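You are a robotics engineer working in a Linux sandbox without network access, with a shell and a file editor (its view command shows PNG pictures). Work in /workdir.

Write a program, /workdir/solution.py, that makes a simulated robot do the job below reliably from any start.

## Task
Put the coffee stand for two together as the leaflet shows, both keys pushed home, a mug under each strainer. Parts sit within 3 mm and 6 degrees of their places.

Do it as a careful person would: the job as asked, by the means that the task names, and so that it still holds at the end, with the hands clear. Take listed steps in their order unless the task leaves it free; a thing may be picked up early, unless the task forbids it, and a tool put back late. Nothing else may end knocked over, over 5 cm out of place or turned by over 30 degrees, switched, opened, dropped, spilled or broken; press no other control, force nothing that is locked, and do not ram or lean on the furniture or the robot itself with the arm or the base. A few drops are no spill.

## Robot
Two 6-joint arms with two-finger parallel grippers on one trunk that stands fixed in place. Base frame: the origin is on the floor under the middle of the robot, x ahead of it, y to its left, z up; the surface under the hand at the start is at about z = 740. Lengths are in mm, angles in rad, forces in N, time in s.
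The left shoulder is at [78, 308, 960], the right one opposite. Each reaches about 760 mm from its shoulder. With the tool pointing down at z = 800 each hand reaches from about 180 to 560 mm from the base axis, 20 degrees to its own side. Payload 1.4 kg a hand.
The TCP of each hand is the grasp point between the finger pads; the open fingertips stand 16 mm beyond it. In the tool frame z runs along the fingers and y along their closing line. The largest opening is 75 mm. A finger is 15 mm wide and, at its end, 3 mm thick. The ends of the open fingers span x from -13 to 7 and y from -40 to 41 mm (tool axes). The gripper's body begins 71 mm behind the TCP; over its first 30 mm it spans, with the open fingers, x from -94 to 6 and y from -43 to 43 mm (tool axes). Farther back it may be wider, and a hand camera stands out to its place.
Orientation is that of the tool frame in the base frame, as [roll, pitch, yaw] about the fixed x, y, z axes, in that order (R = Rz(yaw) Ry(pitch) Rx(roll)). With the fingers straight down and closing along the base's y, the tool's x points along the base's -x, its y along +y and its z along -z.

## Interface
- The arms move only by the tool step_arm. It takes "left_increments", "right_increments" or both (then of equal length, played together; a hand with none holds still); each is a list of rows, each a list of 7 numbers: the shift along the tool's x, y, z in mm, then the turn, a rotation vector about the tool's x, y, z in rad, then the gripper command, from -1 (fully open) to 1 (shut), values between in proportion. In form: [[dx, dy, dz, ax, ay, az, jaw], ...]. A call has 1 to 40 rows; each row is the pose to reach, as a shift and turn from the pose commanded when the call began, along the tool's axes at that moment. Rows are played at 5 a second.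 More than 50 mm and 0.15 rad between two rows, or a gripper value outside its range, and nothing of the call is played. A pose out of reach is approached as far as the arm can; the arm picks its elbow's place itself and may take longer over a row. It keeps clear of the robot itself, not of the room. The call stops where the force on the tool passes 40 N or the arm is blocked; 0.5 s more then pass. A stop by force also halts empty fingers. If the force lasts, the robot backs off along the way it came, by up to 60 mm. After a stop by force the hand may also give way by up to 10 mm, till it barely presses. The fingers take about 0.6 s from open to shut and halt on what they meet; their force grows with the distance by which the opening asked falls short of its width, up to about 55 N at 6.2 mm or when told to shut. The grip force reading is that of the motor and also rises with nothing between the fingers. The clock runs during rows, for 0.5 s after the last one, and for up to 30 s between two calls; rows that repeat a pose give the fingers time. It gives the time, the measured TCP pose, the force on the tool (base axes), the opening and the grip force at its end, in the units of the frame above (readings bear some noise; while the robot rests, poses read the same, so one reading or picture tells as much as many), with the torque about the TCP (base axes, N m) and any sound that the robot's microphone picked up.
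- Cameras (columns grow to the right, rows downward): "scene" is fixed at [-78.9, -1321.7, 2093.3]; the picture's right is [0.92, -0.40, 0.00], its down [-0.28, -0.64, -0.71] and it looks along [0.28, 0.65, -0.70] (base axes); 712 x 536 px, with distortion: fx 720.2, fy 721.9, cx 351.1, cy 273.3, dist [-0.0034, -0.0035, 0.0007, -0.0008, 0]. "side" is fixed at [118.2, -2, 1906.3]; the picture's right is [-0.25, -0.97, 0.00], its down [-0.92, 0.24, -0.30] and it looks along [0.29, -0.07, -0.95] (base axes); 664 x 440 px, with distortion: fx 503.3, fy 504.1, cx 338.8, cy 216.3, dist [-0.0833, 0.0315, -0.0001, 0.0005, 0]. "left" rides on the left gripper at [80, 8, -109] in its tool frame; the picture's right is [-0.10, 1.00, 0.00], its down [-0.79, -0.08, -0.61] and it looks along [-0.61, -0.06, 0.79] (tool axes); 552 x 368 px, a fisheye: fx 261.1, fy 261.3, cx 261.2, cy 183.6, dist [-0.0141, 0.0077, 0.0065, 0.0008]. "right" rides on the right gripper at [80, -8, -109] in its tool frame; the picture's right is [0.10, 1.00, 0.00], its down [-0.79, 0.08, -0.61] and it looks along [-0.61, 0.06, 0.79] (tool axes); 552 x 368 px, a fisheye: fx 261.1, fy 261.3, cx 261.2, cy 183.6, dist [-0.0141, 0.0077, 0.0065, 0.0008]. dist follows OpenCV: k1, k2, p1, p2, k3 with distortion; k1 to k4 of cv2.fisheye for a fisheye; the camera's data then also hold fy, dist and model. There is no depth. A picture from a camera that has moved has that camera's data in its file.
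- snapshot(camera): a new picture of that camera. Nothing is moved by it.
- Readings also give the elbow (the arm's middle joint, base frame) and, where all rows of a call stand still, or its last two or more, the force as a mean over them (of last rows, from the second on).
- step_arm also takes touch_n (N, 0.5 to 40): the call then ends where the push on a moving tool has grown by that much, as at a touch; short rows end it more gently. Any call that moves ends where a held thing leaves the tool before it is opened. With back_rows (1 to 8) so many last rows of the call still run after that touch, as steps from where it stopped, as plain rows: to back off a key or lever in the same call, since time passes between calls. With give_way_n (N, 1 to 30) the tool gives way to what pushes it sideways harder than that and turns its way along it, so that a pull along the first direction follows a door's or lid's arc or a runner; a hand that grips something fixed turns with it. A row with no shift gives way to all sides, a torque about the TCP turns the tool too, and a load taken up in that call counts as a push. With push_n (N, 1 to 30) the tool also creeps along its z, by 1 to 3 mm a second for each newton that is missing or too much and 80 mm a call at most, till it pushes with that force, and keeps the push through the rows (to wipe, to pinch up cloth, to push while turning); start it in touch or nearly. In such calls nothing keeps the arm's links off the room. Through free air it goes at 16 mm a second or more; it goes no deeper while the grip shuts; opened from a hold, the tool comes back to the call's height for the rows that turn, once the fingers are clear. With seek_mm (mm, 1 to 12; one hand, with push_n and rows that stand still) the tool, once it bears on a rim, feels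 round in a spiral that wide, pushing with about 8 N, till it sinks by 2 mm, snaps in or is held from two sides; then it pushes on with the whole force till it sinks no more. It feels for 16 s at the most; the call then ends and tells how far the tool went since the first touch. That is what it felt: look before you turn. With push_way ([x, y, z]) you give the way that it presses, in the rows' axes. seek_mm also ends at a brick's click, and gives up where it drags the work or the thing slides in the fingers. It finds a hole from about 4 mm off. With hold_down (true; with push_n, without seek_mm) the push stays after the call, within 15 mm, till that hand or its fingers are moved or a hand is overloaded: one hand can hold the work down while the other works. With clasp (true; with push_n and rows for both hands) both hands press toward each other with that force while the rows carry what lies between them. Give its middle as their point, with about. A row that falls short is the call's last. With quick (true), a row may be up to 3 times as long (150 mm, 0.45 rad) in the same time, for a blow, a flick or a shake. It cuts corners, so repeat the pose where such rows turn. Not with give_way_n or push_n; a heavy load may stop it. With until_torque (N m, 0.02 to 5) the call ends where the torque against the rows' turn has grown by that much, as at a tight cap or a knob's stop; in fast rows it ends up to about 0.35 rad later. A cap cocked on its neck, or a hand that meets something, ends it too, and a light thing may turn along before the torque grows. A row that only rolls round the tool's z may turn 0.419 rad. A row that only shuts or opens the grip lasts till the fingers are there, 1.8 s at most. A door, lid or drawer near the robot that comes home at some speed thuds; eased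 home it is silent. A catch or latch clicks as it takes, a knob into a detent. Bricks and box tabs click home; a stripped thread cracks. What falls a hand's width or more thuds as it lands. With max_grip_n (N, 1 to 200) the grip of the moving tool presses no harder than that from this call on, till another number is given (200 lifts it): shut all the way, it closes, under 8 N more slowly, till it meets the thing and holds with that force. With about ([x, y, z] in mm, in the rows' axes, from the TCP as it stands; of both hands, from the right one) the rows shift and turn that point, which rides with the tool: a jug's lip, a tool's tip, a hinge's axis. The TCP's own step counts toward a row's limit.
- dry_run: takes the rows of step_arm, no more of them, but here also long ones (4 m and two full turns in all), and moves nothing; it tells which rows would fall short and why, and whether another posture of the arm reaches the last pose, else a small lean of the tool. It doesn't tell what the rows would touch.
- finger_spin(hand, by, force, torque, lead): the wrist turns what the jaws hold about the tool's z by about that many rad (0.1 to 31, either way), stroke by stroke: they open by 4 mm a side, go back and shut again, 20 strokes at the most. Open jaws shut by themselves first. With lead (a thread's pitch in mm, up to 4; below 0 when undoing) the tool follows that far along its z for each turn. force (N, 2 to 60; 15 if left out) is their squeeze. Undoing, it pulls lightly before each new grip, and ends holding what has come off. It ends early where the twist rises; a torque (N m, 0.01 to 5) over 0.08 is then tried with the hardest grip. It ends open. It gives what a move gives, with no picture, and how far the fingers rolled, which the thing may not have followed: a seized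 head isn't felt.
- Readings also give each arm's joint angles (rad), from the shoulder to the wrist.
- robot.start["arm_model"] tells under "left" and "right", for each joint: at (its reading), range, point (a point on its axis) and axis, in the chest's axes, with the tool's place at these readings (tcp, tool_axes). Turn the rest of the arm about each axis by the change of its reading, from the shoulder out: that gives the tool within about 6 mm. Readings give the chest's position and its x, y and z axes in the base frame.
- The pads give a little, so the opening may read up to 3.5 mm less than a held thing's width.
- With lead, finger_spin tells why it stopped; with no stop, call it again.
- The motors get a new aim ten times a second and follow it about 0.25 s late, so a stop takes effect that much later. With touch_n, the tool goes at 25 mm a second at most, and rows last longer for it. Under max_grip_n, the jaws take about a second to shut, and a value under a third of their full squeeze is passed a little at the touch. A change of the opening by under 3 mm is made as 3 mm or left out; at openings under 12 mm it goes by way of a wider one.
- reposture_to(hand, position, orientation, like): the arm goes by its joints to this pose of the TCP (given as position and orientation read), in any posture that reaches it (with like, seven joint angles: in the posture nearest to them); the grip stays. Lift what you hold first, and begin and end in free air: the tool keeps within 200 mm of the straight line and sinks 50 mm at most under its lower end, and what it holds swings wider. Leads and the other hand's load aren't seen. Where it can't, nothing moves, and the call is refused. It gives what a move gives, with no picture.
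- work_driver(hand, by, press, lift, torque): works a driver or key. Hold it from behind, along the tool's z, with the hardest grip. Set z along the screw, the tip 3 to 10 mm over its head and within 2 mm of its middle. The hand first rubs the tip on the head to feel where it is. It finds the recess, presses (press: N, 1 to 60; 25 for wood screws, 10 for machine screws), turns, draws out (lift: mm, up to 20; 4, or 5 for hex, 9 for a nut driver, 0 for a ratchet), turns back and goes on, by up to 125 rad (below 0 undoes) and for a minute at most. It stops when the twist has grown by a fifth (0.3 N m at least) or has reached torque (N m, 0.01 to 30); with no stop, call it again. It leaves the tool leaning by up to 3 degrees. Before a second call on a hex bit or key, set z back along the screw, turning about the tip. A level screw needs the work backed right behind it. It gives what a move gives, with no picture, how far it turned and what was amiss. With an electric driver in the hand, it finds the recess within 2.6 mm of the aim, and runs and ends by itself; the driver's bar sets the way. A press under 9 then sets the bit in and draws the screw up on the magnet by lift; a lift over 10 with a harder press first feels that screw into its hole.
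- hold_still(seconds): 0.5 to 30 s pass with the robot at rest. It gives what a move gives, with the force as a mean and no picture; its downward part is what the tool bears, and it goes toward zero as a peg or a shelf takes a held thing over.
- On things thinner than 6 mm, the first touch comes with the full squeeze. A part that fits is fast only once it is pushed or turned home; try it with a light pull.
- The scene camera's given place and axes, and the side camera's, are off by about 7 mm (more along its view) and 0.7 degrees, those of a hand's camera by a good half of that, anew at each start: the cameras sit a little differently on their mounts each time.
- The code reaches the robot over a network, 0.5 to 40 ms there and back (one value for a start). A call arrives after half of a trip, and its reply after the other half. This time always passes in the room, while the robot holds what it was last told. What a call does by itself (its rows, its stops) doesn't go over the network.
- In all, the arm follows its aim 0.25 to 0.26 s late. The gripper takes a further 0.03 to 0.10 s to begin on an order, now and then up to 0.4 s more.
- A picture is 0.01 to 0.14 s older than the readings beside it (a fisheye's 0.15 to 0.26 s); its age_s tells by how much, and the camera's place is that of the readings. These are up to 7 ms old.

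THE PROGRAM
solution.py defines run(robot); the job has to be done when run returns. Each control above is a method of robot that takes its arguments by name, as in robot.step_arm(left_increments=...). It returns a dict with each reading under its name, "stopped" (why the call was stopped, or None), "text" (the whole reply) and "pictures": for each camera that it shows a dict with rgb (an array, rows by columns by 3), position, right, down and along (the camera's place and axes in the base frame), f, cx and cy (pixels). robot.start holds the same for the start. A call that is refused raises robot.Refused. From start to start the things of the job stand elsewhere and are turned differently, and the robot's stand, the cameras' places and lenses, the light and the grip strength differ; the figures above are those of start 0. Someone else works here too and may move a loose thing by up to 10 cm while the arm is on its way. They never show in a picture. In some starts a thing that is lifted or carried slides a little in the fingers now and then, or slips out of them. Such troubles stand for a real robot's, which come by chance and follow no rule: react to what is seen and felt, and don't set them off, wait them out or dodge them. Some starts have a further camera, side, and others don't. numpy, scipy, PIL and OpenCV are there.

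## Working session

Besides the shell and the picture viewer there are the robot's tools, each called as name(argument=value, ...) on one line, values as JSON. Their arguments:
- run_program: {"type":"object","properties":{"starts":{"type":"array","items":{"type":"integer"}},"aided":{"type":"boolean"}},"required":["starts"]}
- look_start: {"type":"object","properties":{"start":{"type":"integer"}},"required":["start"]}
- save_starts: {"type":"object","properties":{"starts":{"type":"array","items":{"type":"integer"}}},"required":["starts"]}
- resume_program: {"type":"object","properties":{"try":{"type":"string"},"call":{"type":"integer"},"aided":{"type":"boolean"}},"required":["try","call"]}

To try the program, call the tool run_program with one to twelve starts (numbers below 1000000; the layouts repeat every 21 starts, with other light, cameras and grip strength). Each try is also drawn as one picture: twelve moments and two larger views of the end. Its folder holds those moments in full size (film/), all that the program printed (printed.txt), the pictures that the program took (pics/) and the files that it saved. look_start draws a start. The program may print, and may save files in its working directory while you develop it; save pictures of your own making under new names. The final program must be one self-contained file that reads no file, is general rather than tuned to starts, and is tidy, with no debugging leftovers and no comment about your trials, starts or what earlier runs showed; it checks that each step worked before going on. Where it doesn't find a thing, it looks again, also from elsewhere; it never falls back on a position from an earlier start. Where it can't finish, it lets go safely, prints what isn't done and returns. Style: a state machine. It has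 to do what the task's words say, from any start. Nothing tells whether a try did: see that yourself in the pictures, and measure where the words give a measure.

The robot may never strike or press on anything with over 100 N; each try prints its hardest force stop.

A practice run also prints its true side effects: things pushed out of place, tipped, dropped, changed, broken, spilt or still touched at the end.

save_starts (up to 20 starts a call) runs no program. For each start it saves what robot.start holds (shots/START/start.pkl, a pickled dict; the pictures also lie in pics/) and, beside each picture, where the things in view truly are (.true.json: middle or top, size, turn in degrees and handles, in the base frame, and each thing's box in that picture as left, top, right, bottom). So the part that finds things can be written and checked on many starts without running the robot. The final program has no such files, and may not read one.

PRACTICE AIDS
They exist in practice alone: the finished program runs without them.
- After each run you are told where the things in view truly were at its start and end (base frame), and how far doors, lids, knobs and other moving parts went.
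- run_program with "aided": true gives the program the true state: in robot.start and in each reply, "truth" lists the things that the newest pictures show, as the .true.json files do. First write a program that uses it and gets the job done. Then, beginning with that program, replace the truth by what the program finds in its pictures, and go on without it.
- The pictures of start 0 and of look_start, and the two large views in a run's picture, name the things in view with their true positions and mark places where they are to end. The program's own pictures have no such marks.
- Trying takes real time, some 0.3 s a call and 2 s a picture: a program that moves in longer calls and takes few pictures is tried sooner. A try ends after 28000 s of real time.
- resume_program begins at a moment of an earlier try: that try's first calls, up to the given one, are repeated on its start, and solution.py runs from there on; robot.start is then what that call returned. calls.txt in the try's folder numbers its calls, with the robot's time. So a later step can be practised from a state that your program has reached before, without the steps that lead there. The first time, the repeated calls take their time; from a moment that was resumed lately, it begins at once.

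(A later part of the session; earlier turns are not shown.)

```bash
cd /workdir; cat src/e_world.py src/f_parts.py
```

```text
# ---------------------------------------------------------------------------------------------------- world

class Thing:
    """A part of the stand or a fixture. Its status: missing, fixed, loose, held or fitted."""

    def __init__(self, name, shape, belief):
        self.name, self.shape, self.kind, self.status = name, shape, KINDS.get(name), "missing"
        self.frame, self.confirmed, self.looks = Frame(belief, pose(), np.zeros(6)), False, 0

    def put(self, status, local, sigmas, parent=None):
        self.status = status
        self.frame.put(local, sigmas, parent, self.shape.middle)

    @property
    def pose(self):
        return self.frame.pose


class Limb:
    """What is known of one arm: its linkage, its camera, its fingers and what they hold."""

    def __init__(self, belief, hand, reply):
        self.hand, self.held, self.grasp = hand, None, None
        self.linkage = Linkage(belief, hand, np.zeros(6))
        self.fingers = [Thing("finger", shape, belief) for shape in FINGERS]
        self.read(reply)
        mount = inverse(self.reading) @ camera_pose(reply["pictures"][hand])
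        self.camera = Frame(belief, mount, spread((2.3, 2.3, 4.5), 0.4), self.linkage)

    def read(self, reply):
        axes = Rotation.from_euler("xyz", reply[self.hand + "_orientation"]).as_matrix()
        self.reading = pose(reply[self.hand + "_position"], axes)
        self.gap = reply[self.hand + "_finger_gap"]
        self.force = np.array(reply[self.hand + "_contact_force"])
        self.linkage.moved_to(backward(self.hand, self.reading)[0])
        for side, finger in zip(SIDES, self.fingers):
            finger.put("fixed", shift(y=side * self.gap / 2), spread(0.15, 0.1), self.linkage)

    @property
    def pose(self):
        return self.linkage.pose

    def hand_and_load(self):
        load = [place_balls(self.held.frame.local, self.held.shape.skin)] if self.held else []
        return loft(hand_balls(self.hand, self.gap), *load)

    def balls(self):
        linkage = self.linkage
        return place_balls(linkage.stance, arm_balls(self.hand, linkage.true_angles, hand_balls(self.hand, self.gap)))


GOOD_FIT = 0.45
WITHIN_REACH = np.any([length(PLAN - waist[:2]) < 840 for waist in WAIST.values()], 0)
FIT_FLOOR = np.diag(spread(0.2, 0.15) ** 2)


class World:
    """The things and the arms as they are believed to be, and how pictures correct that."""

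    def __init__(self, reply):
        self.belief = Belief()
        self.limbs = {hand: Limb(self.belief, hand, reply) for hand in HANDS}
        self.cameras = {hand: limb.camera for hand, limb in self.limbs.items()}
        for name, picture in reply["pictures"].items():
            if name not in HANDS:
                self.cameras[name] = Frame(self.belief, camera_pose(picture), spread((4, 4, 7), 0.5))
        self.things, self.table = [], np.zeros(PLAN.shape[:2], np.uint8)

    def read(self, reply):
        for limb in self.limbs.values():
            limb.read(reply)

    def add(self, name, shape):
        self.things.append(Thing(name, shape, self.belief))
        return self.things[-1]

    def present(self):
        return [thing for thing in self.things if thing.status != "missing"]

    def named(self, name):
        return [thing for thing in self.things if thing.name == name]

    def holder(self, part):
        return next((limb for limb in self.limbs.values() if limb.held is part), None)

    def add_fixtures(self):
        """Turns the base's frame to the back, and adds the rests that the board, crest and strainers came on."""
        base, crest, strainers = self.named("base")[0], self.named("crest")[0], self.named("strainer")
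        if (base.pose[:3, 3] - [60, 0, 0]) @ base.pose[:3, Y] < 0:
            base.frame.rename(turn(Z, 180))
        base.status = self.named("leaflet")[0].status = "fixed"
        self.add("battens", BATTENS).put("fixed", pose(), np.zeros(6), base.frame)
        first, second = (part.pose[:3, 3] for part in strainers)
        rack = pose((first + second) / 2 - [0, 0, 27], rotation(Z, np.arctan2(*(second - first)[1::-1])))
        for name, shape, placed, parts in (("rack", RACK, rack, strainers), ("holder", HOLDER, crest.pose @ shift(z=-4), [crest])):
            fixture = self.add(name, shape)
            fixture.put("fixed", placed, spread((4, 4, 0.5), (0.2, 0.2, 1.5)))
            for part in parts:
                part.put("loose", inverse(placed) @ part.pose, spread((1.5, 1.5, 0.5), (1, 1, 3)), fixture.frame)

    def hold(self, limb, part, grasp):
        """Notes that a hand has shut on a part."""
        local, other = inverse(limb.pose) @ part.pose, self.holder(part)
        if other:
            other.held, other.linkage.load = None, (0.0, np.zeros(3))
        limb.held, limb.grasp, part.status = part, grasp, "held"
        limb.linkage.load = part.kind.mass, carry(local, [part.shape.middle])[0]
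        part.frame.put(local, np.zeros(6), limb.linkage)

    def loosen(self, part):
        """Allows for a part's having slid or turned between the pads."""
        local = part.frame.local
        part.frame.put(local, spread((3, 1, 3), (2, 5, 2)), part.frame.parent, inverse(local)[:3, 3])

    def let_go(self, limb, status, height=None):
        part, base = limb.held, self.named("base")[0]
        local = inverse(base.pose) @ part.pose
        limb.held, limb.linkage.load = None, (0.0, np.zeros(3))
        part.put(status, local, spread(2, 2.5), base.frame)

    def in_plain_sight(self, view, thing):
        """Whether most of a thing's outline should show in a view."""
        relative = inverse(view.frame.pose) @ thing.pose
        outline = thing.shape.edges[facing(thing.shape.edges, relative)[0]]
        shown = visible_edges(view, thing.shape, relative, self.blockers(view.frame)(thing), 0.05)
        return facing(shown, relative)[0].sum() > 0.5 * len(outline)

    def lift(self, part):
        return {"strainer": 88, "crest": 30}.get(part.name, 22)

    def stops(self, part):
        """Where a part can be put down for a while: a strainer in the rack, others on free spots of the table."""
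        others = [thing for thing in self.present() if thing is not part and thing.status != "held"]
        if part.name == "strainer":
            stops = flat(self.named("rack")[0].pose @ shift(ENDS * 47.5, 0, 27)[:, None] @ ALL_ROUND)
            scene = Scene([thing for thing in others if thing.name != "rack"])
            return stops[scene.clearance(place_balls(stops, part.shape.skin)).min(1) > 4]
        if part.name == "crest":
            return flat(pose())[:0]
        free = self.table.copy()
        for corners in [carry(thing.pose, thing.shape.corners) for thing in others] + TRUNK.solids:
            cv2.fillConvexPoly(free, cv2.convexHull(cells(corners)[:, ::-1].copy()), 0)
        room = cv2.distanceTransform(free, cv2.DIST_L2, 5) * CELL
        rest = part.kind.rests[0]
        rest = shift(*-carry(rest, [part.shape.middle])[0, :2]) @ rest
        near = np.min([length(PLAN - waist[:2]) for waist in WAIST.values()], 0) < 540
        spots = RANDOM.permutation(PLAN[(room > 40) & near])[:8000]
        stops = shift(*spots.T, TABLE) @ turn(Z, RANDOM.uniform(0, 360, len(spots))) @ rest
        rows, columns = cells(carry(stops, part.shape.skin[::3, :3])).T
        return stops[room[rows, columns].min(0) > 28][:260]

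    def blockers(self, camera):
        """Everything that can hide something from a camera frame, as a function of the thing that is looked at."""
        solids, balls = self.present(), []
        extra = []
        for limb in self.limbs.values():
            if camera is limb.camera:
                solids += limb.fingers
                extra.append((PALM, limb.pose))
                balls.append(limb.balls()[-14:-3])
            else:
                balls.append(limb.balls() + [0, 0, 0, 3])
        placed = {thing: (thing.shape, thing.pose) for thing in solids}
        return lambda target: Blockers([item for thing, item in placed.items() if thing is not target] + extra,
                                       loft(*balls))

    def relative(self, view, thing):
        """A thing's pose in the camera's frame, and how a twist of it there depends on the belief."""
        placed = thing.pose
        rows = adjoint(inverse(placed)) @ (thing.frame.jacobian() - view.frame.jacobian())
        return inverse(view.frame.pose) @ placed, rows

    def observe(self, view, things):
        """Fits these things to a picture and learns from it. Gives the fits of those that should show."""
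        before = self.belief.mean.copy(), self.belief.covariance.copy()
        for _ in range(3):
            blockers, camera = self.blockers(view.frame), inverse(view.frame.pose)
            shown = {thing: visible_edges(view, thing.shape, camera @ thing.pose, blockers(thing), 3)
                     for thing in things}
            shown = {thing: edges for thing, edges in sorted(shown.items(), key=lambda item: -len(item[1]))
                     if len(edges) >= 12}
            resting = {thing: edges for thing, edges in shown.items() if thing.status != "held"}
            guessed = self.align(view, resting)
            blockers = self.blockers(view.frame)
            fits = {thing: self.measure(view, thing, blockers(thing)) for thing in shown}
            agreeing = sum(fits[thing].points for thing in resting if fits[thing].quality > GOOD_FIT)
            if not guessed or agreeing > 0.5 * sum(map(len, resting.values())):
                return fits
            self.belief.mean, self.belief.covariance = (values.copy() for values in before)
        return {}

    def align(self, view, shown):
        """Where the camera's pose is still rough, matches all things at once. Tells whether it did."""
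        if not shown:
            return False
        anchor = min(shown, key=lambda thing: np.trace(self.belief.about(self.relative(view, thing)[1])[:3, :3]))
        relative, rows = self.relative(view, anchor)
        edges = Edges.joined([edges.moved(inverse(anchor.pose) @ thing.pose) for thing, edges in shown.items()])
        rates, covariance = pixel_rates(view, edges.points, relative).reshape(-1, 6), self.belief.about(rows)
        normal = rates.T @ rates / len(edges)
        if np.trace(normal @ covariance) < 4 ** 2:
            return False
        self.belief.learn(rows, normal, normal @ search(view, edges, relative, covariance), FIT_FLOOR)
        return True

    def measure(self, view, thing, blockers):
        relative, rows = self.relative(view, thing)
        covariance = self.belief.about(rows) + FIT_FLOOR
        start = search(view, visible_edges(view, thing.shape, relative, blockers, 3), relative, covariance)
        fit = fit_edges(view, thing.shape, relative, covariance, blockers, start)
        if fit.quality > GOOD_FIT:
            self.belief.learn(rows, fit.information, fit.pull, FIT_FLOOR)
        return fit

    def map_table(self, view):
        """Adds what the view shows of the table's top, within the arms' reach, to the plan of it."""
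        wood = (view.from_above(view.likeness["table"], TABLE) > 0.45) & WITHIN_REACH
        wood = cv2.morphologyEx(np.uint8(wood), cv2.MORPH_OPEN, np.ones((9, 9))) | self.table
        if wood.any():
            self.table = cv2.fillConvexPoly(wood, cv2.convexHull(cv2.findNonZero(wood)), 1)

    def unexplained(self, view):
        """The pixels that no known thing accounts for."""
        mask = np.ones(view.rgb.shape[:2], np.uint8)
        solids = [carry(thing.pose, corners) for thing in self.present()
                  for corners in thing.shape.solids[:thing.shape.clear]]
        for limb in self.limbs.values():
            if view.frame is limb.camera:
                solids += [carry(finger.pose, corners) for finger in limb.fingers for corners in finger.shape.solids]
            else:
                solids += [ball[:3] + (ball[3] + 10) * np.r_[np.eye(3), -np.eye(3)] for ball in limb.balls()]
        for corners in solids + TRUNK.solids * (not view.fisheye):
            pixels = view.pixels(carry(inverse(view.frame.pose), corners))
            if view.shows(pixels).any():
                cv2.fillConvexPoly(mask, cv2.convexHull(pixels.round().astype(np.int32)), 0)
        return mask

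    def find(self, view, thing, rests, least):
        """Searches a picture for a missing thing, and takes it as found where a sighting has the least merit."""
        shape, blockers, mask = thing.shape, self.blockers(view.frame)(thing), self.unexplained(view)
        play = spread((5, 5, 5), (1, 1, 6)) if thing.name in ("board", "leaflet") else spread((5, 5, 0.4), (0.2, 0.2, 6))
        best = least, None, None
        for placed in sightings(view, shape, rests, self.table, mask):
            placed, fit = settle(view, shape, placed, play, blockers)
            if fit.quality > GOOD_FIT:
                best = max(best, (merit(view, shape, placed, fit, blockers, mask), placed, fit), key=lambda b: b[0])
        if best[2]:
            thing.put("loose", best[1], play * [12, 12, 1, 1, 1, 1])
            self.belief.learn(self.relative(view, thing)[1], best[2].information, np.zeros(6), FIT_FLOOR)
            thing.merit, thing.confirmed, thing.looks = best[0], False, 0
        return bool(best[2])

    def turn_right(self, view, thing):
        """Turns a thing to that one of its lookalike poses which a picture bears out best. Tells by how much."""
        blockers, turns = self.blockers(view.frame)(thing), thing.kind.lookalikes
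        relative = inverse(view.frame.pose) @ thing.pose
        support = []
        for placed in relative @ turns:
            edges = visible_edges(view, thing.shape, placed, blockers, 0.3)
            pixels, normals, steps = view.project(edges, placed)
            support.append(steps @ (view.pick(view.edge_map(3), view.direction(normals), pixels) - 0.4))
        best = np.argmax(support)
        others = np.array(support)[apart(turns[best], turns)[1] > 20]
        if apart(turns[best], pose())[1] > 7:
            thing.put(thing.status, thing.frame.local @ turns[best], spread((3, 3, 1), (0.5, 0.5, 4)), thing.frame.parent)
            self.measure(view, thing, blockers)
        return support[best] - others.max(initial=-np.inf)


def settle(view, shape, placed, sigmas, blockers):
    """Fits a shape near a pose, without learning from it."""
    relative, covariance = inverse(view.frame.pose) @ placed, pivoted(placed, shape.middle, sigmas)
    start = search(view, visible_edges(view, shape, relative, blockers, 3), relative, covariance)
    fit = fit_edges(view, shape, relative, covariance, blockers, start)
    return placed @ from_twist(fit.twist), fit


def merit(view, shape, placed, fit, blockers, unexplained):
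    """How strongly a view bears out a fitted shape: by its edges, its colour, and the table's colour round it."""
    camera, points = view.frame.pose, carry(placed, shape.body)
    pixels = view.pixels(carry(inverse(camera), points))
    seen = view.shows(pixels) & ~blockers.hide(camera[:3, 3], points)
    relative = inverse(camera) @ placed
    edges = visible_edges(view, shape, relative, blockers, 3)
    outline, normals, _ = view.project(edges[facing(edges, relative)[0]], relative)
    if not seen.any() or not len(outline):
        return 0
    colour = view.pick((view.likeness[shape.colour] * unexplained)[None], 0, pixels[seen]).mean()
    ground = view.likeness["table"] + view.likeness["teak"] * (shape is STRAINER)
    around = view.pick(ground[None], 0, outline + 5 * normals).mean()
    return np.sqrt(seen.mean()) * fit.quality * min(1, colour / 0.6) * min(1, 0.2 + around / 0.35)


# ---------------------------------------------------------------------------------------------------- parts

@dataclass
class Grasps:
    """Poses of the tool in a part's frame. Each has the width that it holds, the opening to come with, a cost,
    and for each of the EXITS whether the open hand gets clear of the part that way."""
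    tools: np.ndarray
    widths: np.ndarray
    openings: np.ndarray
    costs: np.ndarray
    exits: np.ndarray

    def __getitem__(self, chosen):
        return Grasps(*(values[chosen] for values in vars(self).values()))

    def __add__(self, other):
        return Grasps(*map(np.concatenate, zip(vars(self).values(), vars(other).values())))

    def __len__(self):
        return len(self.tools)


EXITS = np.array([rotation(Y, np.radians(angle))[:, Z] * -way for way in (58, 38) for angle in (0, 35, 70, -35)])


def pinches(frames, width, opening, cost=0.0, depths=(0,), tilts=np.arange(0, 360, 5)):
    """Grasps that close along the y axes of some frames, from all round, with their middles so far along the pads."""
    tilt, roll, depth = grid(tilts, (0, 180), depths)
    tools = flat(flat(frames)[:, None] @ (turn(Y, tilt) @ turn(Z, roll) @ shift(1.5, 0, -depth)))
    costs = np.add.outer(np.broadcast_to(cost, len(flat(frames))), 0.06 * (depth - min(depths))).ravel()
    ones = np.ones(len(tools))
    return Grasps(tools, width * ones, opening * ones, costs, np.ones((len(tools), len(EXITS)), bool))


@dataclass(eq=False)
class Kind:
    """A kind of part."""
    name: str
    shape: Shape
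    mass: float              # in kg
    rests: np.ndarray        # how it may lie over the table's top; the usual way comes first
    twins: np.ndarray        # the turns that leave it the same
    lookalikes: np.ndarray   # the turns that leave it nearly the same
    entry: tuple             # where it sets out for its seat, in its own frame
    engagement: float        # how far it still has to go when it meets the seat's rim
    candidates: Grasps

    @cached_property
    def grasps(self):
        """The candidates whose open hand can come in clear of the part."""
        def clear(grasps, offset, least):
            balls = place_balls(grasps.tools @ pose(offset), hand_balls("left", grasps.openings))
            room = self.shape.distance(balls[..., :3]) - balls[..., 3]
            return (room.min(1) > least) & (room[:, len(FINGER_BALLS):].min(1) > 8)

        kept = []
        for some in np.array_split(np.arange(len(self.candidates)), len(self.candidates) // 500 + 1):
            grasps = self.candidates[some]
            grasps = grasps[clear(grasps, (0, 0, 0), 1.8)]
            for index, way in enumerate(EXITS):
                for share, least in ((1, 10), (0.2, 1.8), (0.5, 1.8)):
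                    left = np.flatnonzero(grasps.exits[:, index])
                    grasps.exits[left, index] = clear(grasps[left], share * way, least)
            kept.append(grasps[grasps.exits.any(1)])
        return sum(kept[1:], kept[0])


ALL_ROUND = turn(Z, np.arange(0, 360, 15))
BOTH_WAYS = turn(Z, [0, 180])
CROSSWISE = turn(Z, 90)
FROM_ABOVE = np.arange(120, 241, 5)
POST_HOLDS = np.arange(40, 190, 24)
ENDS = np.array(SIDES)
SAME = pose()[None]
ANY_WAY = turn(Z, np.arange(0, 360, 5))
KINDS = {kind.name: kind for kind in (
    Kind("dish", DISH, 0.06, rests=SAME, twins=ALL_ROUND, lookalikes=SAME, entry=(0, 0, 22), engagement=3,
         candidates=pinches(shift(z=14) @ ALL_ROUND[:12], 70, 75, 0, (8, 11))
         + pinches(ALL_ROUND @ shift(0, 33, 13), 4, 26, 1.5, (10,), FROM_ABOVE)),
    Kind("mug", MUG, 0.08, rests=SAME, twins=SAME, lookalikes=ANY_WAY, entry=(0, 0, 30), engagement=13,
         candidates=pinches(shift(z=[38, 50])[:, None] @ ALL_ROUND[:12], 55, 73)
         + pinches(ALL_ROUND @ shift(0, 26, 56), 4, 26, 1.5, (6,), FROM_ABOVE)),
    Kind("post", POST, 0.12, rests=shift(z=9) @ turn(Y, [-90]), twins=BOTH_WAYS,
         lookalikes=shift(z=[0, 215]) @ turn(X, [0, 180]), entry=(0, 0, 36), engagement=20,
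         candidates=pinches(shift(z=POST_HOLDS), 50, 68, np.abs(POST_HOLDS - 112) / 120, (10, 13))
         + pinches(shift(z=POST_HOLDS) @ CROSSWISE, 18, 45, np.abs(POST_HOLDS - 112) / 120)),
    Kind("board", BOARD, 0.18, rests=shift(z=[0, 12]), twins=SAME, lookalikes=BOTH_WAYS, entry=(0, 0, 55), engagement=39,
         candidates=pinches(shift(z=7) @ CROSSWISE, 40, 60, 0, (4, 8, 13))
         + pinches(shift(ENDS * 125.5, 0, 7) @ CROSSWISE, 65, 75, 1.5, (4, 8, 13))
         + pinches(shift(*grid(ENDS * CUP_X, ENDS * 46, [7])), 18, 42, 1.5, (4, 8, 13))),
    Kind("key", KEY, 0.01, rests=SAME, twins=SAME, lookalikes=BOTH_WAYS, entry=(-30, 0, 1), engagement=20,
         candidates=pinches(shift([-16, -20], 0, 12), 18, 36, [0, 0.2], (6, 10))
         + pinches(shift(-16, 0, 12) @ turn(Z, [-42, 42]), 24, 42, 1.5, (6, 10))
         + pinches(shift(z=5) @ CROSSWISE, 48, 66, 2, (12, 14))
         + pinches(shift(4, 0, 7), 8, 28, 0.7, (10, 13))),
    Kind("crest", CREST, 0.02, rests=shift(z=[4]), twins=BOTH_WAYS, lookalikes=SAME, entry=(0, 0, 30), engagement=16,
         candidates=pinches(shift([0, -20, 20, -32, 32], 0, [54, 48, 48, 34, 34]), 8, 30, [0, 0.2, 0.2, 0.5, 0.5], (0, 7))),
    Kind("strainer", STRAINER, 0.03, rests=shift(z=[27]), twins=SAME, lookalikes=ANY_WAY, entry=(0, 0, 88), engagement=40,
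         candidates=pinches(shift(0, [-60, -72], 84)[:, None] @ turn(Y, np.arange(0, 180, 10)) @ CROSSWISE, 12, 36, 0,
                            (6,), np.arange(0, 360, 10))))}

# The leaflet's steps: each part's seat in the frame of the base, whose y axis points to the back.
FOOT, SHELF = 13.0, 222.0
STEPS = (
    ("dish", shift(ENDS * CUP_X, 0, 30)),
    ("mug", shift(ENDS * CUP_X, 0, 33) @ turn(Z, -90)),
    ("post", shift(ENDS * POST_X, 0, FOOT)),
    ("board", shift(z=[SHELF - 14])),
    ("key", BOTH_WAYS @ shift(2 - POST_X, 0, SHELF)),
    ("crest", shift(0, [CREST_Y], SHELF - 16)),
    ("strainer", shift(ENDS * CUP_X, 0, SHELF - 75)))
```

```bash
cd /workdir; cat src/g_plan.py src/h_arm.py
```

```text
# ------------------------------------------------------------------------------------------------- planning

FAR = 30.0


class Scene:
    """What an arm has to keep clear of: the table, shapes at their poses, and balls."""

    def __init__(self, things, balls=()):
        self.shapes = [(thing.shape, thing.pose) for thing in things] + [(TRUNK, pose())]
        self.balls, self.floor = balls, TABLE

    def clearance(self, balls):
        """The free room round each ball, as far as FAR."""
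        centres, radii = balls[..., :3].reshape(-1, 3), balls[..., 3].ravel()
        room = np.minimum(centres[:, Z] - self.floor, FAR + radii)
        for shape, placed in self.shapes:
            corners, near = carry(placed, shape.corners), np.arange(len(centres))
            middle, half = (corners.max(0) + corners.min(0)) / 2, np.ptp(corners, axis=0) / 2
            for axis in (Y, X, Z):
                near = near[np.abs(centres[near, axis] - middle[axis]) < half[axis] + room[near]]
            room[near] = np.minimum(room[near], shape.distance(carry(inverse(placed), centres[near])))
        if len(self.balls):
            room = np.minimum(room, (cdist(centres, self.balls[:, :3]) - self.balls[:, 3]).min(1))
        return (room - radii).reshape(balls.shape[:-1])


def posture_costs(linkage, scene, tools, in_hand):
    """How awkward poses of the tool are, by the room left to joints, fingers and arm; infinite where there is none."""
    angles, room = linkage.reach(tools)
    costs = np.full(len(tools), np.inf)
    good = np.flatnonzero(room > 0.05)
    for some in np.array_split(good, len(good) // 1000 + 1) if len(good) else ():
        balls = arm_balls(linkage.hand, angles[some], in_hand[some] if in_hand.ndim == 3 else in_hand)
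        clearance = scene.clearance(place_balls(linkage.stance, balls))
        fingers, rest = clearance[:, :len(FINGER_BALLS)].min(1), clearance[:, len(FINGER_BALLS):].min(1)
        cost = 0.1 / room[some] + 2 / fingers.clip(1, 7) + 10 / rest.clip(1, 25)
        costs[some] = np.where((fingers > 1.5) & (rest > 6), cost, np.inf)
    return costs


def route(limb, scene, goal):
    """True joint angles, close together, from where the arm is to the goal, with the clearance at each; or None."""
    linkage, in_hand = limb.linkage, limb.hand_and_load()

    def measure(angles):
        return scene.clearance(place_balls(linkage.stance, arm_balls(limb.hand, angles, in_hand))).min(-1)

    ends = np.array([linkage.true_angles, goal])
    tools, spare = forward(limb.hand, ends)[0], measure(ends)

    def wanted(angles):
        away = length(forward(limb.hand, angles)[0][:, None, :3, 3] - tools[:, :3, 3])
        return np.minimum((spare - 2 + 0.15 * away).min(1), 22)

    raised = flat(shift(*grid((0, -50, -110), (-50, 0, 50), (30, 70, 130, 200)))[:, None] @ tools)
    raised, room = backward(limb.hand, raised)
    nodes = loft(ends, raised[room > 0.1])
    pairs = nodes[RANDOM.integers(len(nodes), size=(2, 150))]
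    mixed = pairs[0] + RANDOM.random((150, 6)) * (pairs[1] - pairs[0]) + RANDOM.normal(size=(150, 6)) * 0.25
    nodes = loft(nodes, mixed.clip(LOWEST + [0, 0.2, 0.5, 0.2, 0.3, 0.1], HIGHEST - [0, 0.2, 0.3, 0.2, 0.3, 0.1]))
    nodes = nodes[measure(nodes) > wanted(nodes)]
    travel = cdist(*[nodes * [450, 450, 350, 260, 220, 130]] * 2)
    weights, checked = travel + 30, {}
    while len(checked) < 400:
        _, parents = dijkstra(weights, indices=1, return_predecessors=True)
        if parents[0] < 0:
            break
        legs, at = [], 0
        while at != 1:
            leg = at, parents[at]
            if leg not in checked:
                angles = np.linspace(*nodes[list(leg)], int(travel[leg] / 14) + 2)[1:]
                checked[leg] = angles, measure(angles)
                if (checked[leg][1] < wanted(angles)).any():
                    weights[leg] = weights[leg[::-1]] = np.inf
                    break
            legs.append(checked[leg])
            at = parents[at]
        else:
            return tuple(map(np.concatenate, zip(*legs)))
    return None


@dataclass
class Move:
    """A hand takes a part by a grasp to a goal: its seat, a stop on the way, or the other hand's grasp."""
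    cost: float
    hand: str
    grasp: Grasps
    ending: str
    goal: np.ndarray
    taker: Grasps = None


def exit_costs(linkage, scene, tools, grasps):
    """For grasps at these poses: the cost of the first of the EXITS that is free, and which one that is."""
    costs, chosen = np.full(len(tools), np.inf), np.zeros(len(tools), int)
    for index, way in enumerate(EXITS):
        left = np.flatnonzero((costs > 2 + 0.1 * index) & grasps.exits[:, index])
        worst = np.zeros(len(left))
        for share in (1, 0.6, 0.25):
            balls = hand_balls(linkage.hand, grasps.openings[left])
            worst = np.maximum(worst, posture_costs(linkage, scene, tools[left] @ pose(share * way), balls))
            better = worst + 0.1 * index < costs[left]
            left, worst = left[better], worst[better]
        costs[left], chosen[left] = worst + 0.1 * index, index
    return costs, chosen


def shortlist(costs, count):
    """Marks a varied choice of the cheaper ones among finite costs."""
    chosen = np.argsort(costs + RANDOM.exponential(2, costs.shape), None)[:count]
    return np.isin(np.arange(costs.size), chosen).reshape(costs.shape) & np.isfinite(costs)


class Planner:
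    """Finds the first move of the cheapest chain that takes a part from where it is to one of some seats."""
    STOP, HAND_OVER = 2.5, 3.0

    def __init__(self, world, part, scene, avoided=()):
        self.world, self.part, self.kind, self.scene = world, part, part.kind, scene
        self.grasps = self.kind.grasps
        holder = world.holder(part)
        if holder:
            self.grasps += replace(holder.grasp, tools=inverse(part.frame.local))[None]
            self.taking = np.full((2, len(self.grasps)), np.inf)
            self.taking[HANDS.index(holder.hand), -1] = 0
        else:
            self.taking = self.costs(part.pose[None], (0, 0, world.lift(part)))[0]
        for hand, tool in avoided:
            distance, angle = apart(self.grasps.tools, tool)
            self.taking[HANDS.index(hand), (distance < 15) & (angle < 20)] += 2

    def costs(self, placements, way, wanted=True):
        """For each placement, hand and grasp: the cost of coming in open and of leaving along a way, or back."""
        result = np.full((len(placements), 2, len(self.grasps)), np.inf, np.float32)
        for side, hand in enumerate(HANDS):
            linkage = self.world.limbs[hand].linkage
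            place, index = np.nonzero(np.broadcast_to(wanted, result.shape)[:, side])
            tools = placements[place] @ self.grasps.tools[index]
            ways, worst = np.broadcast_to(way, (len(placements), 3))[place], np.zeros(len(place))
            left = np.flatnonzero(linkage.reach(tools)[1] > 0.05)
            for share in (0, 1, 0.4) if np.any(way) else (0,):
                balls = hand_balls(hand, (self.grasps.widths if share else self.grasps.openings)[index[left]])
                cost = posture_costs(linkage, self.scene, pose(share * ways[left]) @ tools[left], balls)
                worst[left] = np.maximum(worst[left], cost)
                left = left[np.isfinite(cost)]
            leaving = exit_costs(linkage, self.scene, tools[left], self.grasps[index[left]])[0]
            result[place[left], side, index[left]] = np.maximum(worst[left], leaving)
        return result + np.float32(self.grasps.costs)

    def cheapest(self, costs, goals, ending):
        total = costs + self.taking
        goal, side, grasp = np.unravel_index(total.argmin(), total.shape)
        return Move(total.min(), HANDS[side], self.grasps[grasp], ending, goals[goal])

    def plan(self, seats, stops, stop_first=False):
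        """The first move, or None. Stops are places where the part can be put down and taken anew."""
        twins = self.kind.twins[:1] if len(self.kind.twins) > 2 else self.kind.twins
        seats = flat(seats[:, None] @ self.kind.twins)
        short = self.kind.name == "key"
        seats = seats @ shift(x=-12 * short)
        ways = seats[:, :3, :3] @ self.kind.entry
        direct = self.costs(seats, ways, shortlist(self.taking, 300 if len(twins) < len(self.kind.twins) else 9999))
        best = self.cheapest(direct + (np.inf if stop_first else 0), seats, "seat")
        if best.cost > self.taking.min() + self.STOP + 3.5:
            some = slice(None, None, len(self.kind.twins) // len(twins))
            to_go = self.costs(seats[some], ways[some]).min(0)
            if not stop_first:
                best = min(best, self.hand_over(to_go), key=lambda move: move.cost)
            for extra in (0, 250) if len(stops) and np.isfinite(to_go).any() else ():
                wanted = shortlist(self.taking, 70) | shortlist(to_go, 70) | shortlist(np.zeros(to_go.shape), extra)
                stopping, onward = self.costs(stops, (0, 0, self.world.lift(self.part)), wanted), to_go
                for _ in range(3):
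                    via = stopping + (stopping + onward).min((1, 2))[:, None, None] + self.STOP
                    onward = np.minimum(onward, via.min(0))
                best = min(best, self.cheapest(via, stops, "stop"), key=lambda move: move.cost)
                if np.isfinite(best.cost):
                    break
        return best if np.isfinite(best.cost) else None

    def hand_over(self, to_go):
        """The cheapest move that passes the part, in the air, to a hand that has this cost still to go."""
        best, grasps = Move(np.inf, "", None, "hand", None), self.grasps
        spots = shift(*grid((300, 380), (-110, 0, 110), (1000, 1080)))
        goals = spots[RANDOM.integers(len(spots), size=300)] @ pose(axes=Rotation.random(300, RANDOM).as_matrix())
        goals = goals @ pose(-self.kind.shape.middle)
        goals = goals[self.scene.clearance(place_balls(goals, self.kind.shape.skin)).min(1) > 25]
        for side, hand in enumerate(HANDS):
            givers, takers = (np.flatnonzero(shortlist(costs, 40)) for costs in (self.taking[side], to_go[1 - side]))
            if not len(givers) or not len(takers):
                continue
            giving = place_balls(grasps.tools[givers], hand_balls(hand, grasps.openings[givers]))
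            taking = place_balls(grasps.tools[takers], hand_balls(OTHER[hand], grasps.openings[takers]))
            gaps = np.array([gap_between(balls, taking) for balls in giving])
            wanted = np.zeros(to_go.shape, bool)
            wanted[side, givers], wanted[1 - side, takers] = gaps.max(1) > 10, gaps.max(0) > 10
            costs = self.costs(goals, (0, 0, 0), wanted)
            total = ((costs[:, side] + self.taking[side])[:, givers, None] + self.HAND_OVER
                     + (costs[:, 1 - side] + to_go[1 - side])[:, None, takers]
                     + np.where(gaps > 10, 20 / gaps.clip(1, 40), np.inf))
            for index in np.argsort(total, None)[:200]:
                goal, giver, taker = np.unravel_index(index, total.shape)
                move = Move(total.flat[index], hand, grasps[givers[giver]], "hand", goals[goal], grasps[takers[taker]])
                if move.cost < best.cost and self.arms_apart(move):
                    best = move
        return best

    def arms_apart(self, move):
        """Whether the arms keep clear of each other while the one comes in for a part and the other leaves it."""
        def balls(hand, grasp, share):
            linkage = self.world.limbs[hand].linkage
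            angles = linkage.reach(move.goal @ grasp.tools @ pose(share * EXITS[grasp.exits.argmax()]))[0]
            return place_balls(linkage.stance, arm_balls(hand, angles, hand_balls(hand, grasp.openings)))

        for first, second in ((0, 0), (0, 0.5), (0, 1), (0.5, 0), (1, 0)):
            giving, taking = balls(move.hand, move.grasp, first), balls(OTHER[move.hand], move.taker, second)
            rest = len(FINGER_BALLS)
            if gap_between(giving, taking) < 10 or gap_between(giving[rest:], taking[rest:]) < 30:
                return False
        return True


def gap_between(balls, others):
    """The least gap between some balls and each stack of others."""
    gaps = cdist(others[..., :3].reshape(-1, 3), balls[:, :3]) - balls[:, 3]
    return (gaps.min(1).reshape(others.shape[:-1]) - others[..., 3]).min(-1)


def vantages(world, hand, scene, points, beside=None):
    """Poses of the tool, best first, from which its camera shows some points; if asked, across another's view."""
    limb, middle, size = world.limbs[hand], points.mean(0), length(np.ptp(points, axis=0))
    yaw, pitch, roll, way = grid(np.arange(0, 360, 20), (0, 20, 40, 60, 80), (-90, -45, 0, 45, 90), (50, 100, 160, 230))
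    tools = pointing(middle, yaw, pitch, roll) @ shift(-35, 0, -way)
    in_hand = hand_balls(hand, 75.0) + [0, 0, 0, 12]
    costs = posture_costs(limb.linkage, scene, tools, in_hand) + np.abs(way - 50 - size / 4) / 60
    eyes = (tools @ limb.camera.local)[:, :3, 3]
    sights = unit(eyes - middle)
    costs += 2 * np.abs(sights[:, Z] - (0.8 if beside is None else 0.5)) + RANDOM.random(len(costs)) * 0.7
    if beside is not None:
        costs += 4 * np.abs(sights @ unit(beside - middle)) ** 2
    best = np.argsort(costs)[:min(60, np.isfinite(costs).sum())]
    shapes = [(thing.shape, thing.pose) for thing in world.present()]
    blockers, points = Blockers(shapes, world.limbs[OTHER[hand]].balls()), RANDOM.permutation(points)[:60]
    hidden = np.array([blockers.hide(eyes[index], points + 25 * sights[index]).mean() for index in best])
    return tools[best[np.argsort(costs[best] + 5 * hidden)]]


# --------------------------------------------------------------------------------------------------- motion

class Trouble(Exception):
    """A step didn't work out."""


def between(start, end, shares):
    step = to_twist(inverse(start) @ end)
    return start @ from_twist(np.multiply.outer(shares, step))


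class Arm:
    """Moves one arm. Its joints are soft, so fine moves are corrected by the readings as they go."""

    def __init__(self, robot, world, hand):
        self.robot, self.world, self.hand, self.limb = robot, world, hand, world.limbs[hand]
        self.aim, self.jaw = self.limb.reading, 1 - self.limb.gap / 37.5

    def send(self, aims, **options):
        """Commands these poses, a row each. Tells whether all were played."""
        rows = np.c_[to_twist(inverse(self.aim) @ aims), np.full(len(aims), np.clip(self.jaw, -1, 1))]
        reply = self.robot.step_arm(**{self.hand + "_increments": rows.tolist()}, **options)
        self.world.read(reply)
        played = not reply["stopped"] and "as far as the arm can" not in reply["text"]
        self.aim = aims[-1] if played else self.limb.reading
        return played

    def play(self, aims):
        if not self.send(aims):
            raise Trouble(f"the {self.hand} arm was stopped")
        if self.limb.held and self.jaw == 1 and self.limb.gap < self.limb.grasp.widths / 2 - 1:
            raise Trouble(f"the {self.limb.held.name} has left the fingers")

    def rest(self, rows=1):
        self.play(np.repeat([self.aim], rows, 0))

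    def set_gap(self, gap):
        if abs(self.jaw - (1 - gap / 37.5)) > 0.01:
            self.jaw = 1 - gap / 37.5
            self.send(np.repeat([self.aim], 3, 0))

    def travel(self, goal, scene):
        """Takes the tool through free space to a pose; the closer the quarters, the slower."""
        linkage = self.limb.linkage
        angles, room = linkage.reach(goal)
        found = route(self.limb, scene, angles) if room > 0 else None
        if not found:
            raise Trouble(f"the {self.hand} arm has no free way")
        path, clearance = loft(linkage.true_angles, found[0]), found[1]
        tools = forward(self.hand, path)[0]
        distance, angle = apart(tools[:-1], tools[1:])
        effort = np.r_[0, np.cumsum(np.maximum(distance / 42, angle / 6.2) / (clearance / 24).clip(0.3, 1))]
        marks = np.linspace(0, effort[-1], int(effort[-1]) + 2)[1:]
        aims = np.array([linkage.reading_at(angles) for angles in np.stack([np.interp(marks, effort, q) for q in path.T], 1)])
        aims = np.concatenate([between(self.aim, self.limb.reading, [0.5]), aims])
        for some in np.array_split(aims, len(aims) // 21 + 1):
            self.play(some)

    def nudge(self, goal, rows=1):
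        """Adds to the command what the tool still lacks to a pose near by."""
        linkage = self.limb.linkage
        aim = self.aim @ inverse(self.limb.reading) @ linkage.reading_at(linkage.reach(goal)[0])
        distance, angle = apart(self.aim, aim)
        rows = int(max(rows, distance / 15 + 1, angle / 4 + 1))
        self.play(between(self.aim, aim, np.arange(1, rows + 1) / rows))

    def settle(self, goal, within=0.5, point=(0, 0, 0)):
        """Corrects the tool's pose until a point that rides with it is within so many mm."""
        for _ in range(5):
            distance, angle = apart(self.limb.pose @ pose(point), goal @ pose(point))
            if distance < within and angle < 0.6 * within:
                break
            self.nudge(goal, 2)

    def glide(self, goal, stride=12):
        """Goes straight to a pose in short steps."""
        start = self.limb.pose
        count = int(apart(start, goal)[0] / stride) + 1
        for step in between(start, goal, np.arange(1, count + 1) / count):
            self.nudge(step)

    def press(self, goal, way, force, stride=3.0):
        """Creeps along a direction through a pose until the tool pushes with a force, and then eases off.

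        Gives the distance by which it has stopped short of the pose.
        """
        def short():
            return (goal[:3, 3] - self.limb.pose[:3, 3]) @ way

        self.nudge(pose(way * (stride - short())) @ goal)
        free, trail = self.limb.force, inverse(self.limb.reading) @ self.aim
        for _ in range(int(short() / stride) + 14):
            before = short()
            self.nudge(pose(way * (stride - before)) @ goal)
            moved = before - short() > 0.4 * stride
            if moved and abs((self.limb.force - free) @ way) < 2.5:
                free, trail = (free + self.limb.force) / 2, inverse(self.limb.reading) @ self.aim
            if short() < -4 or not moved and abs((self.limb.force - free) @ way) > force:
                break
        self.play(between(self.aim, self.limb.reading @ trail, [0.5, 1]))
        return short()
```

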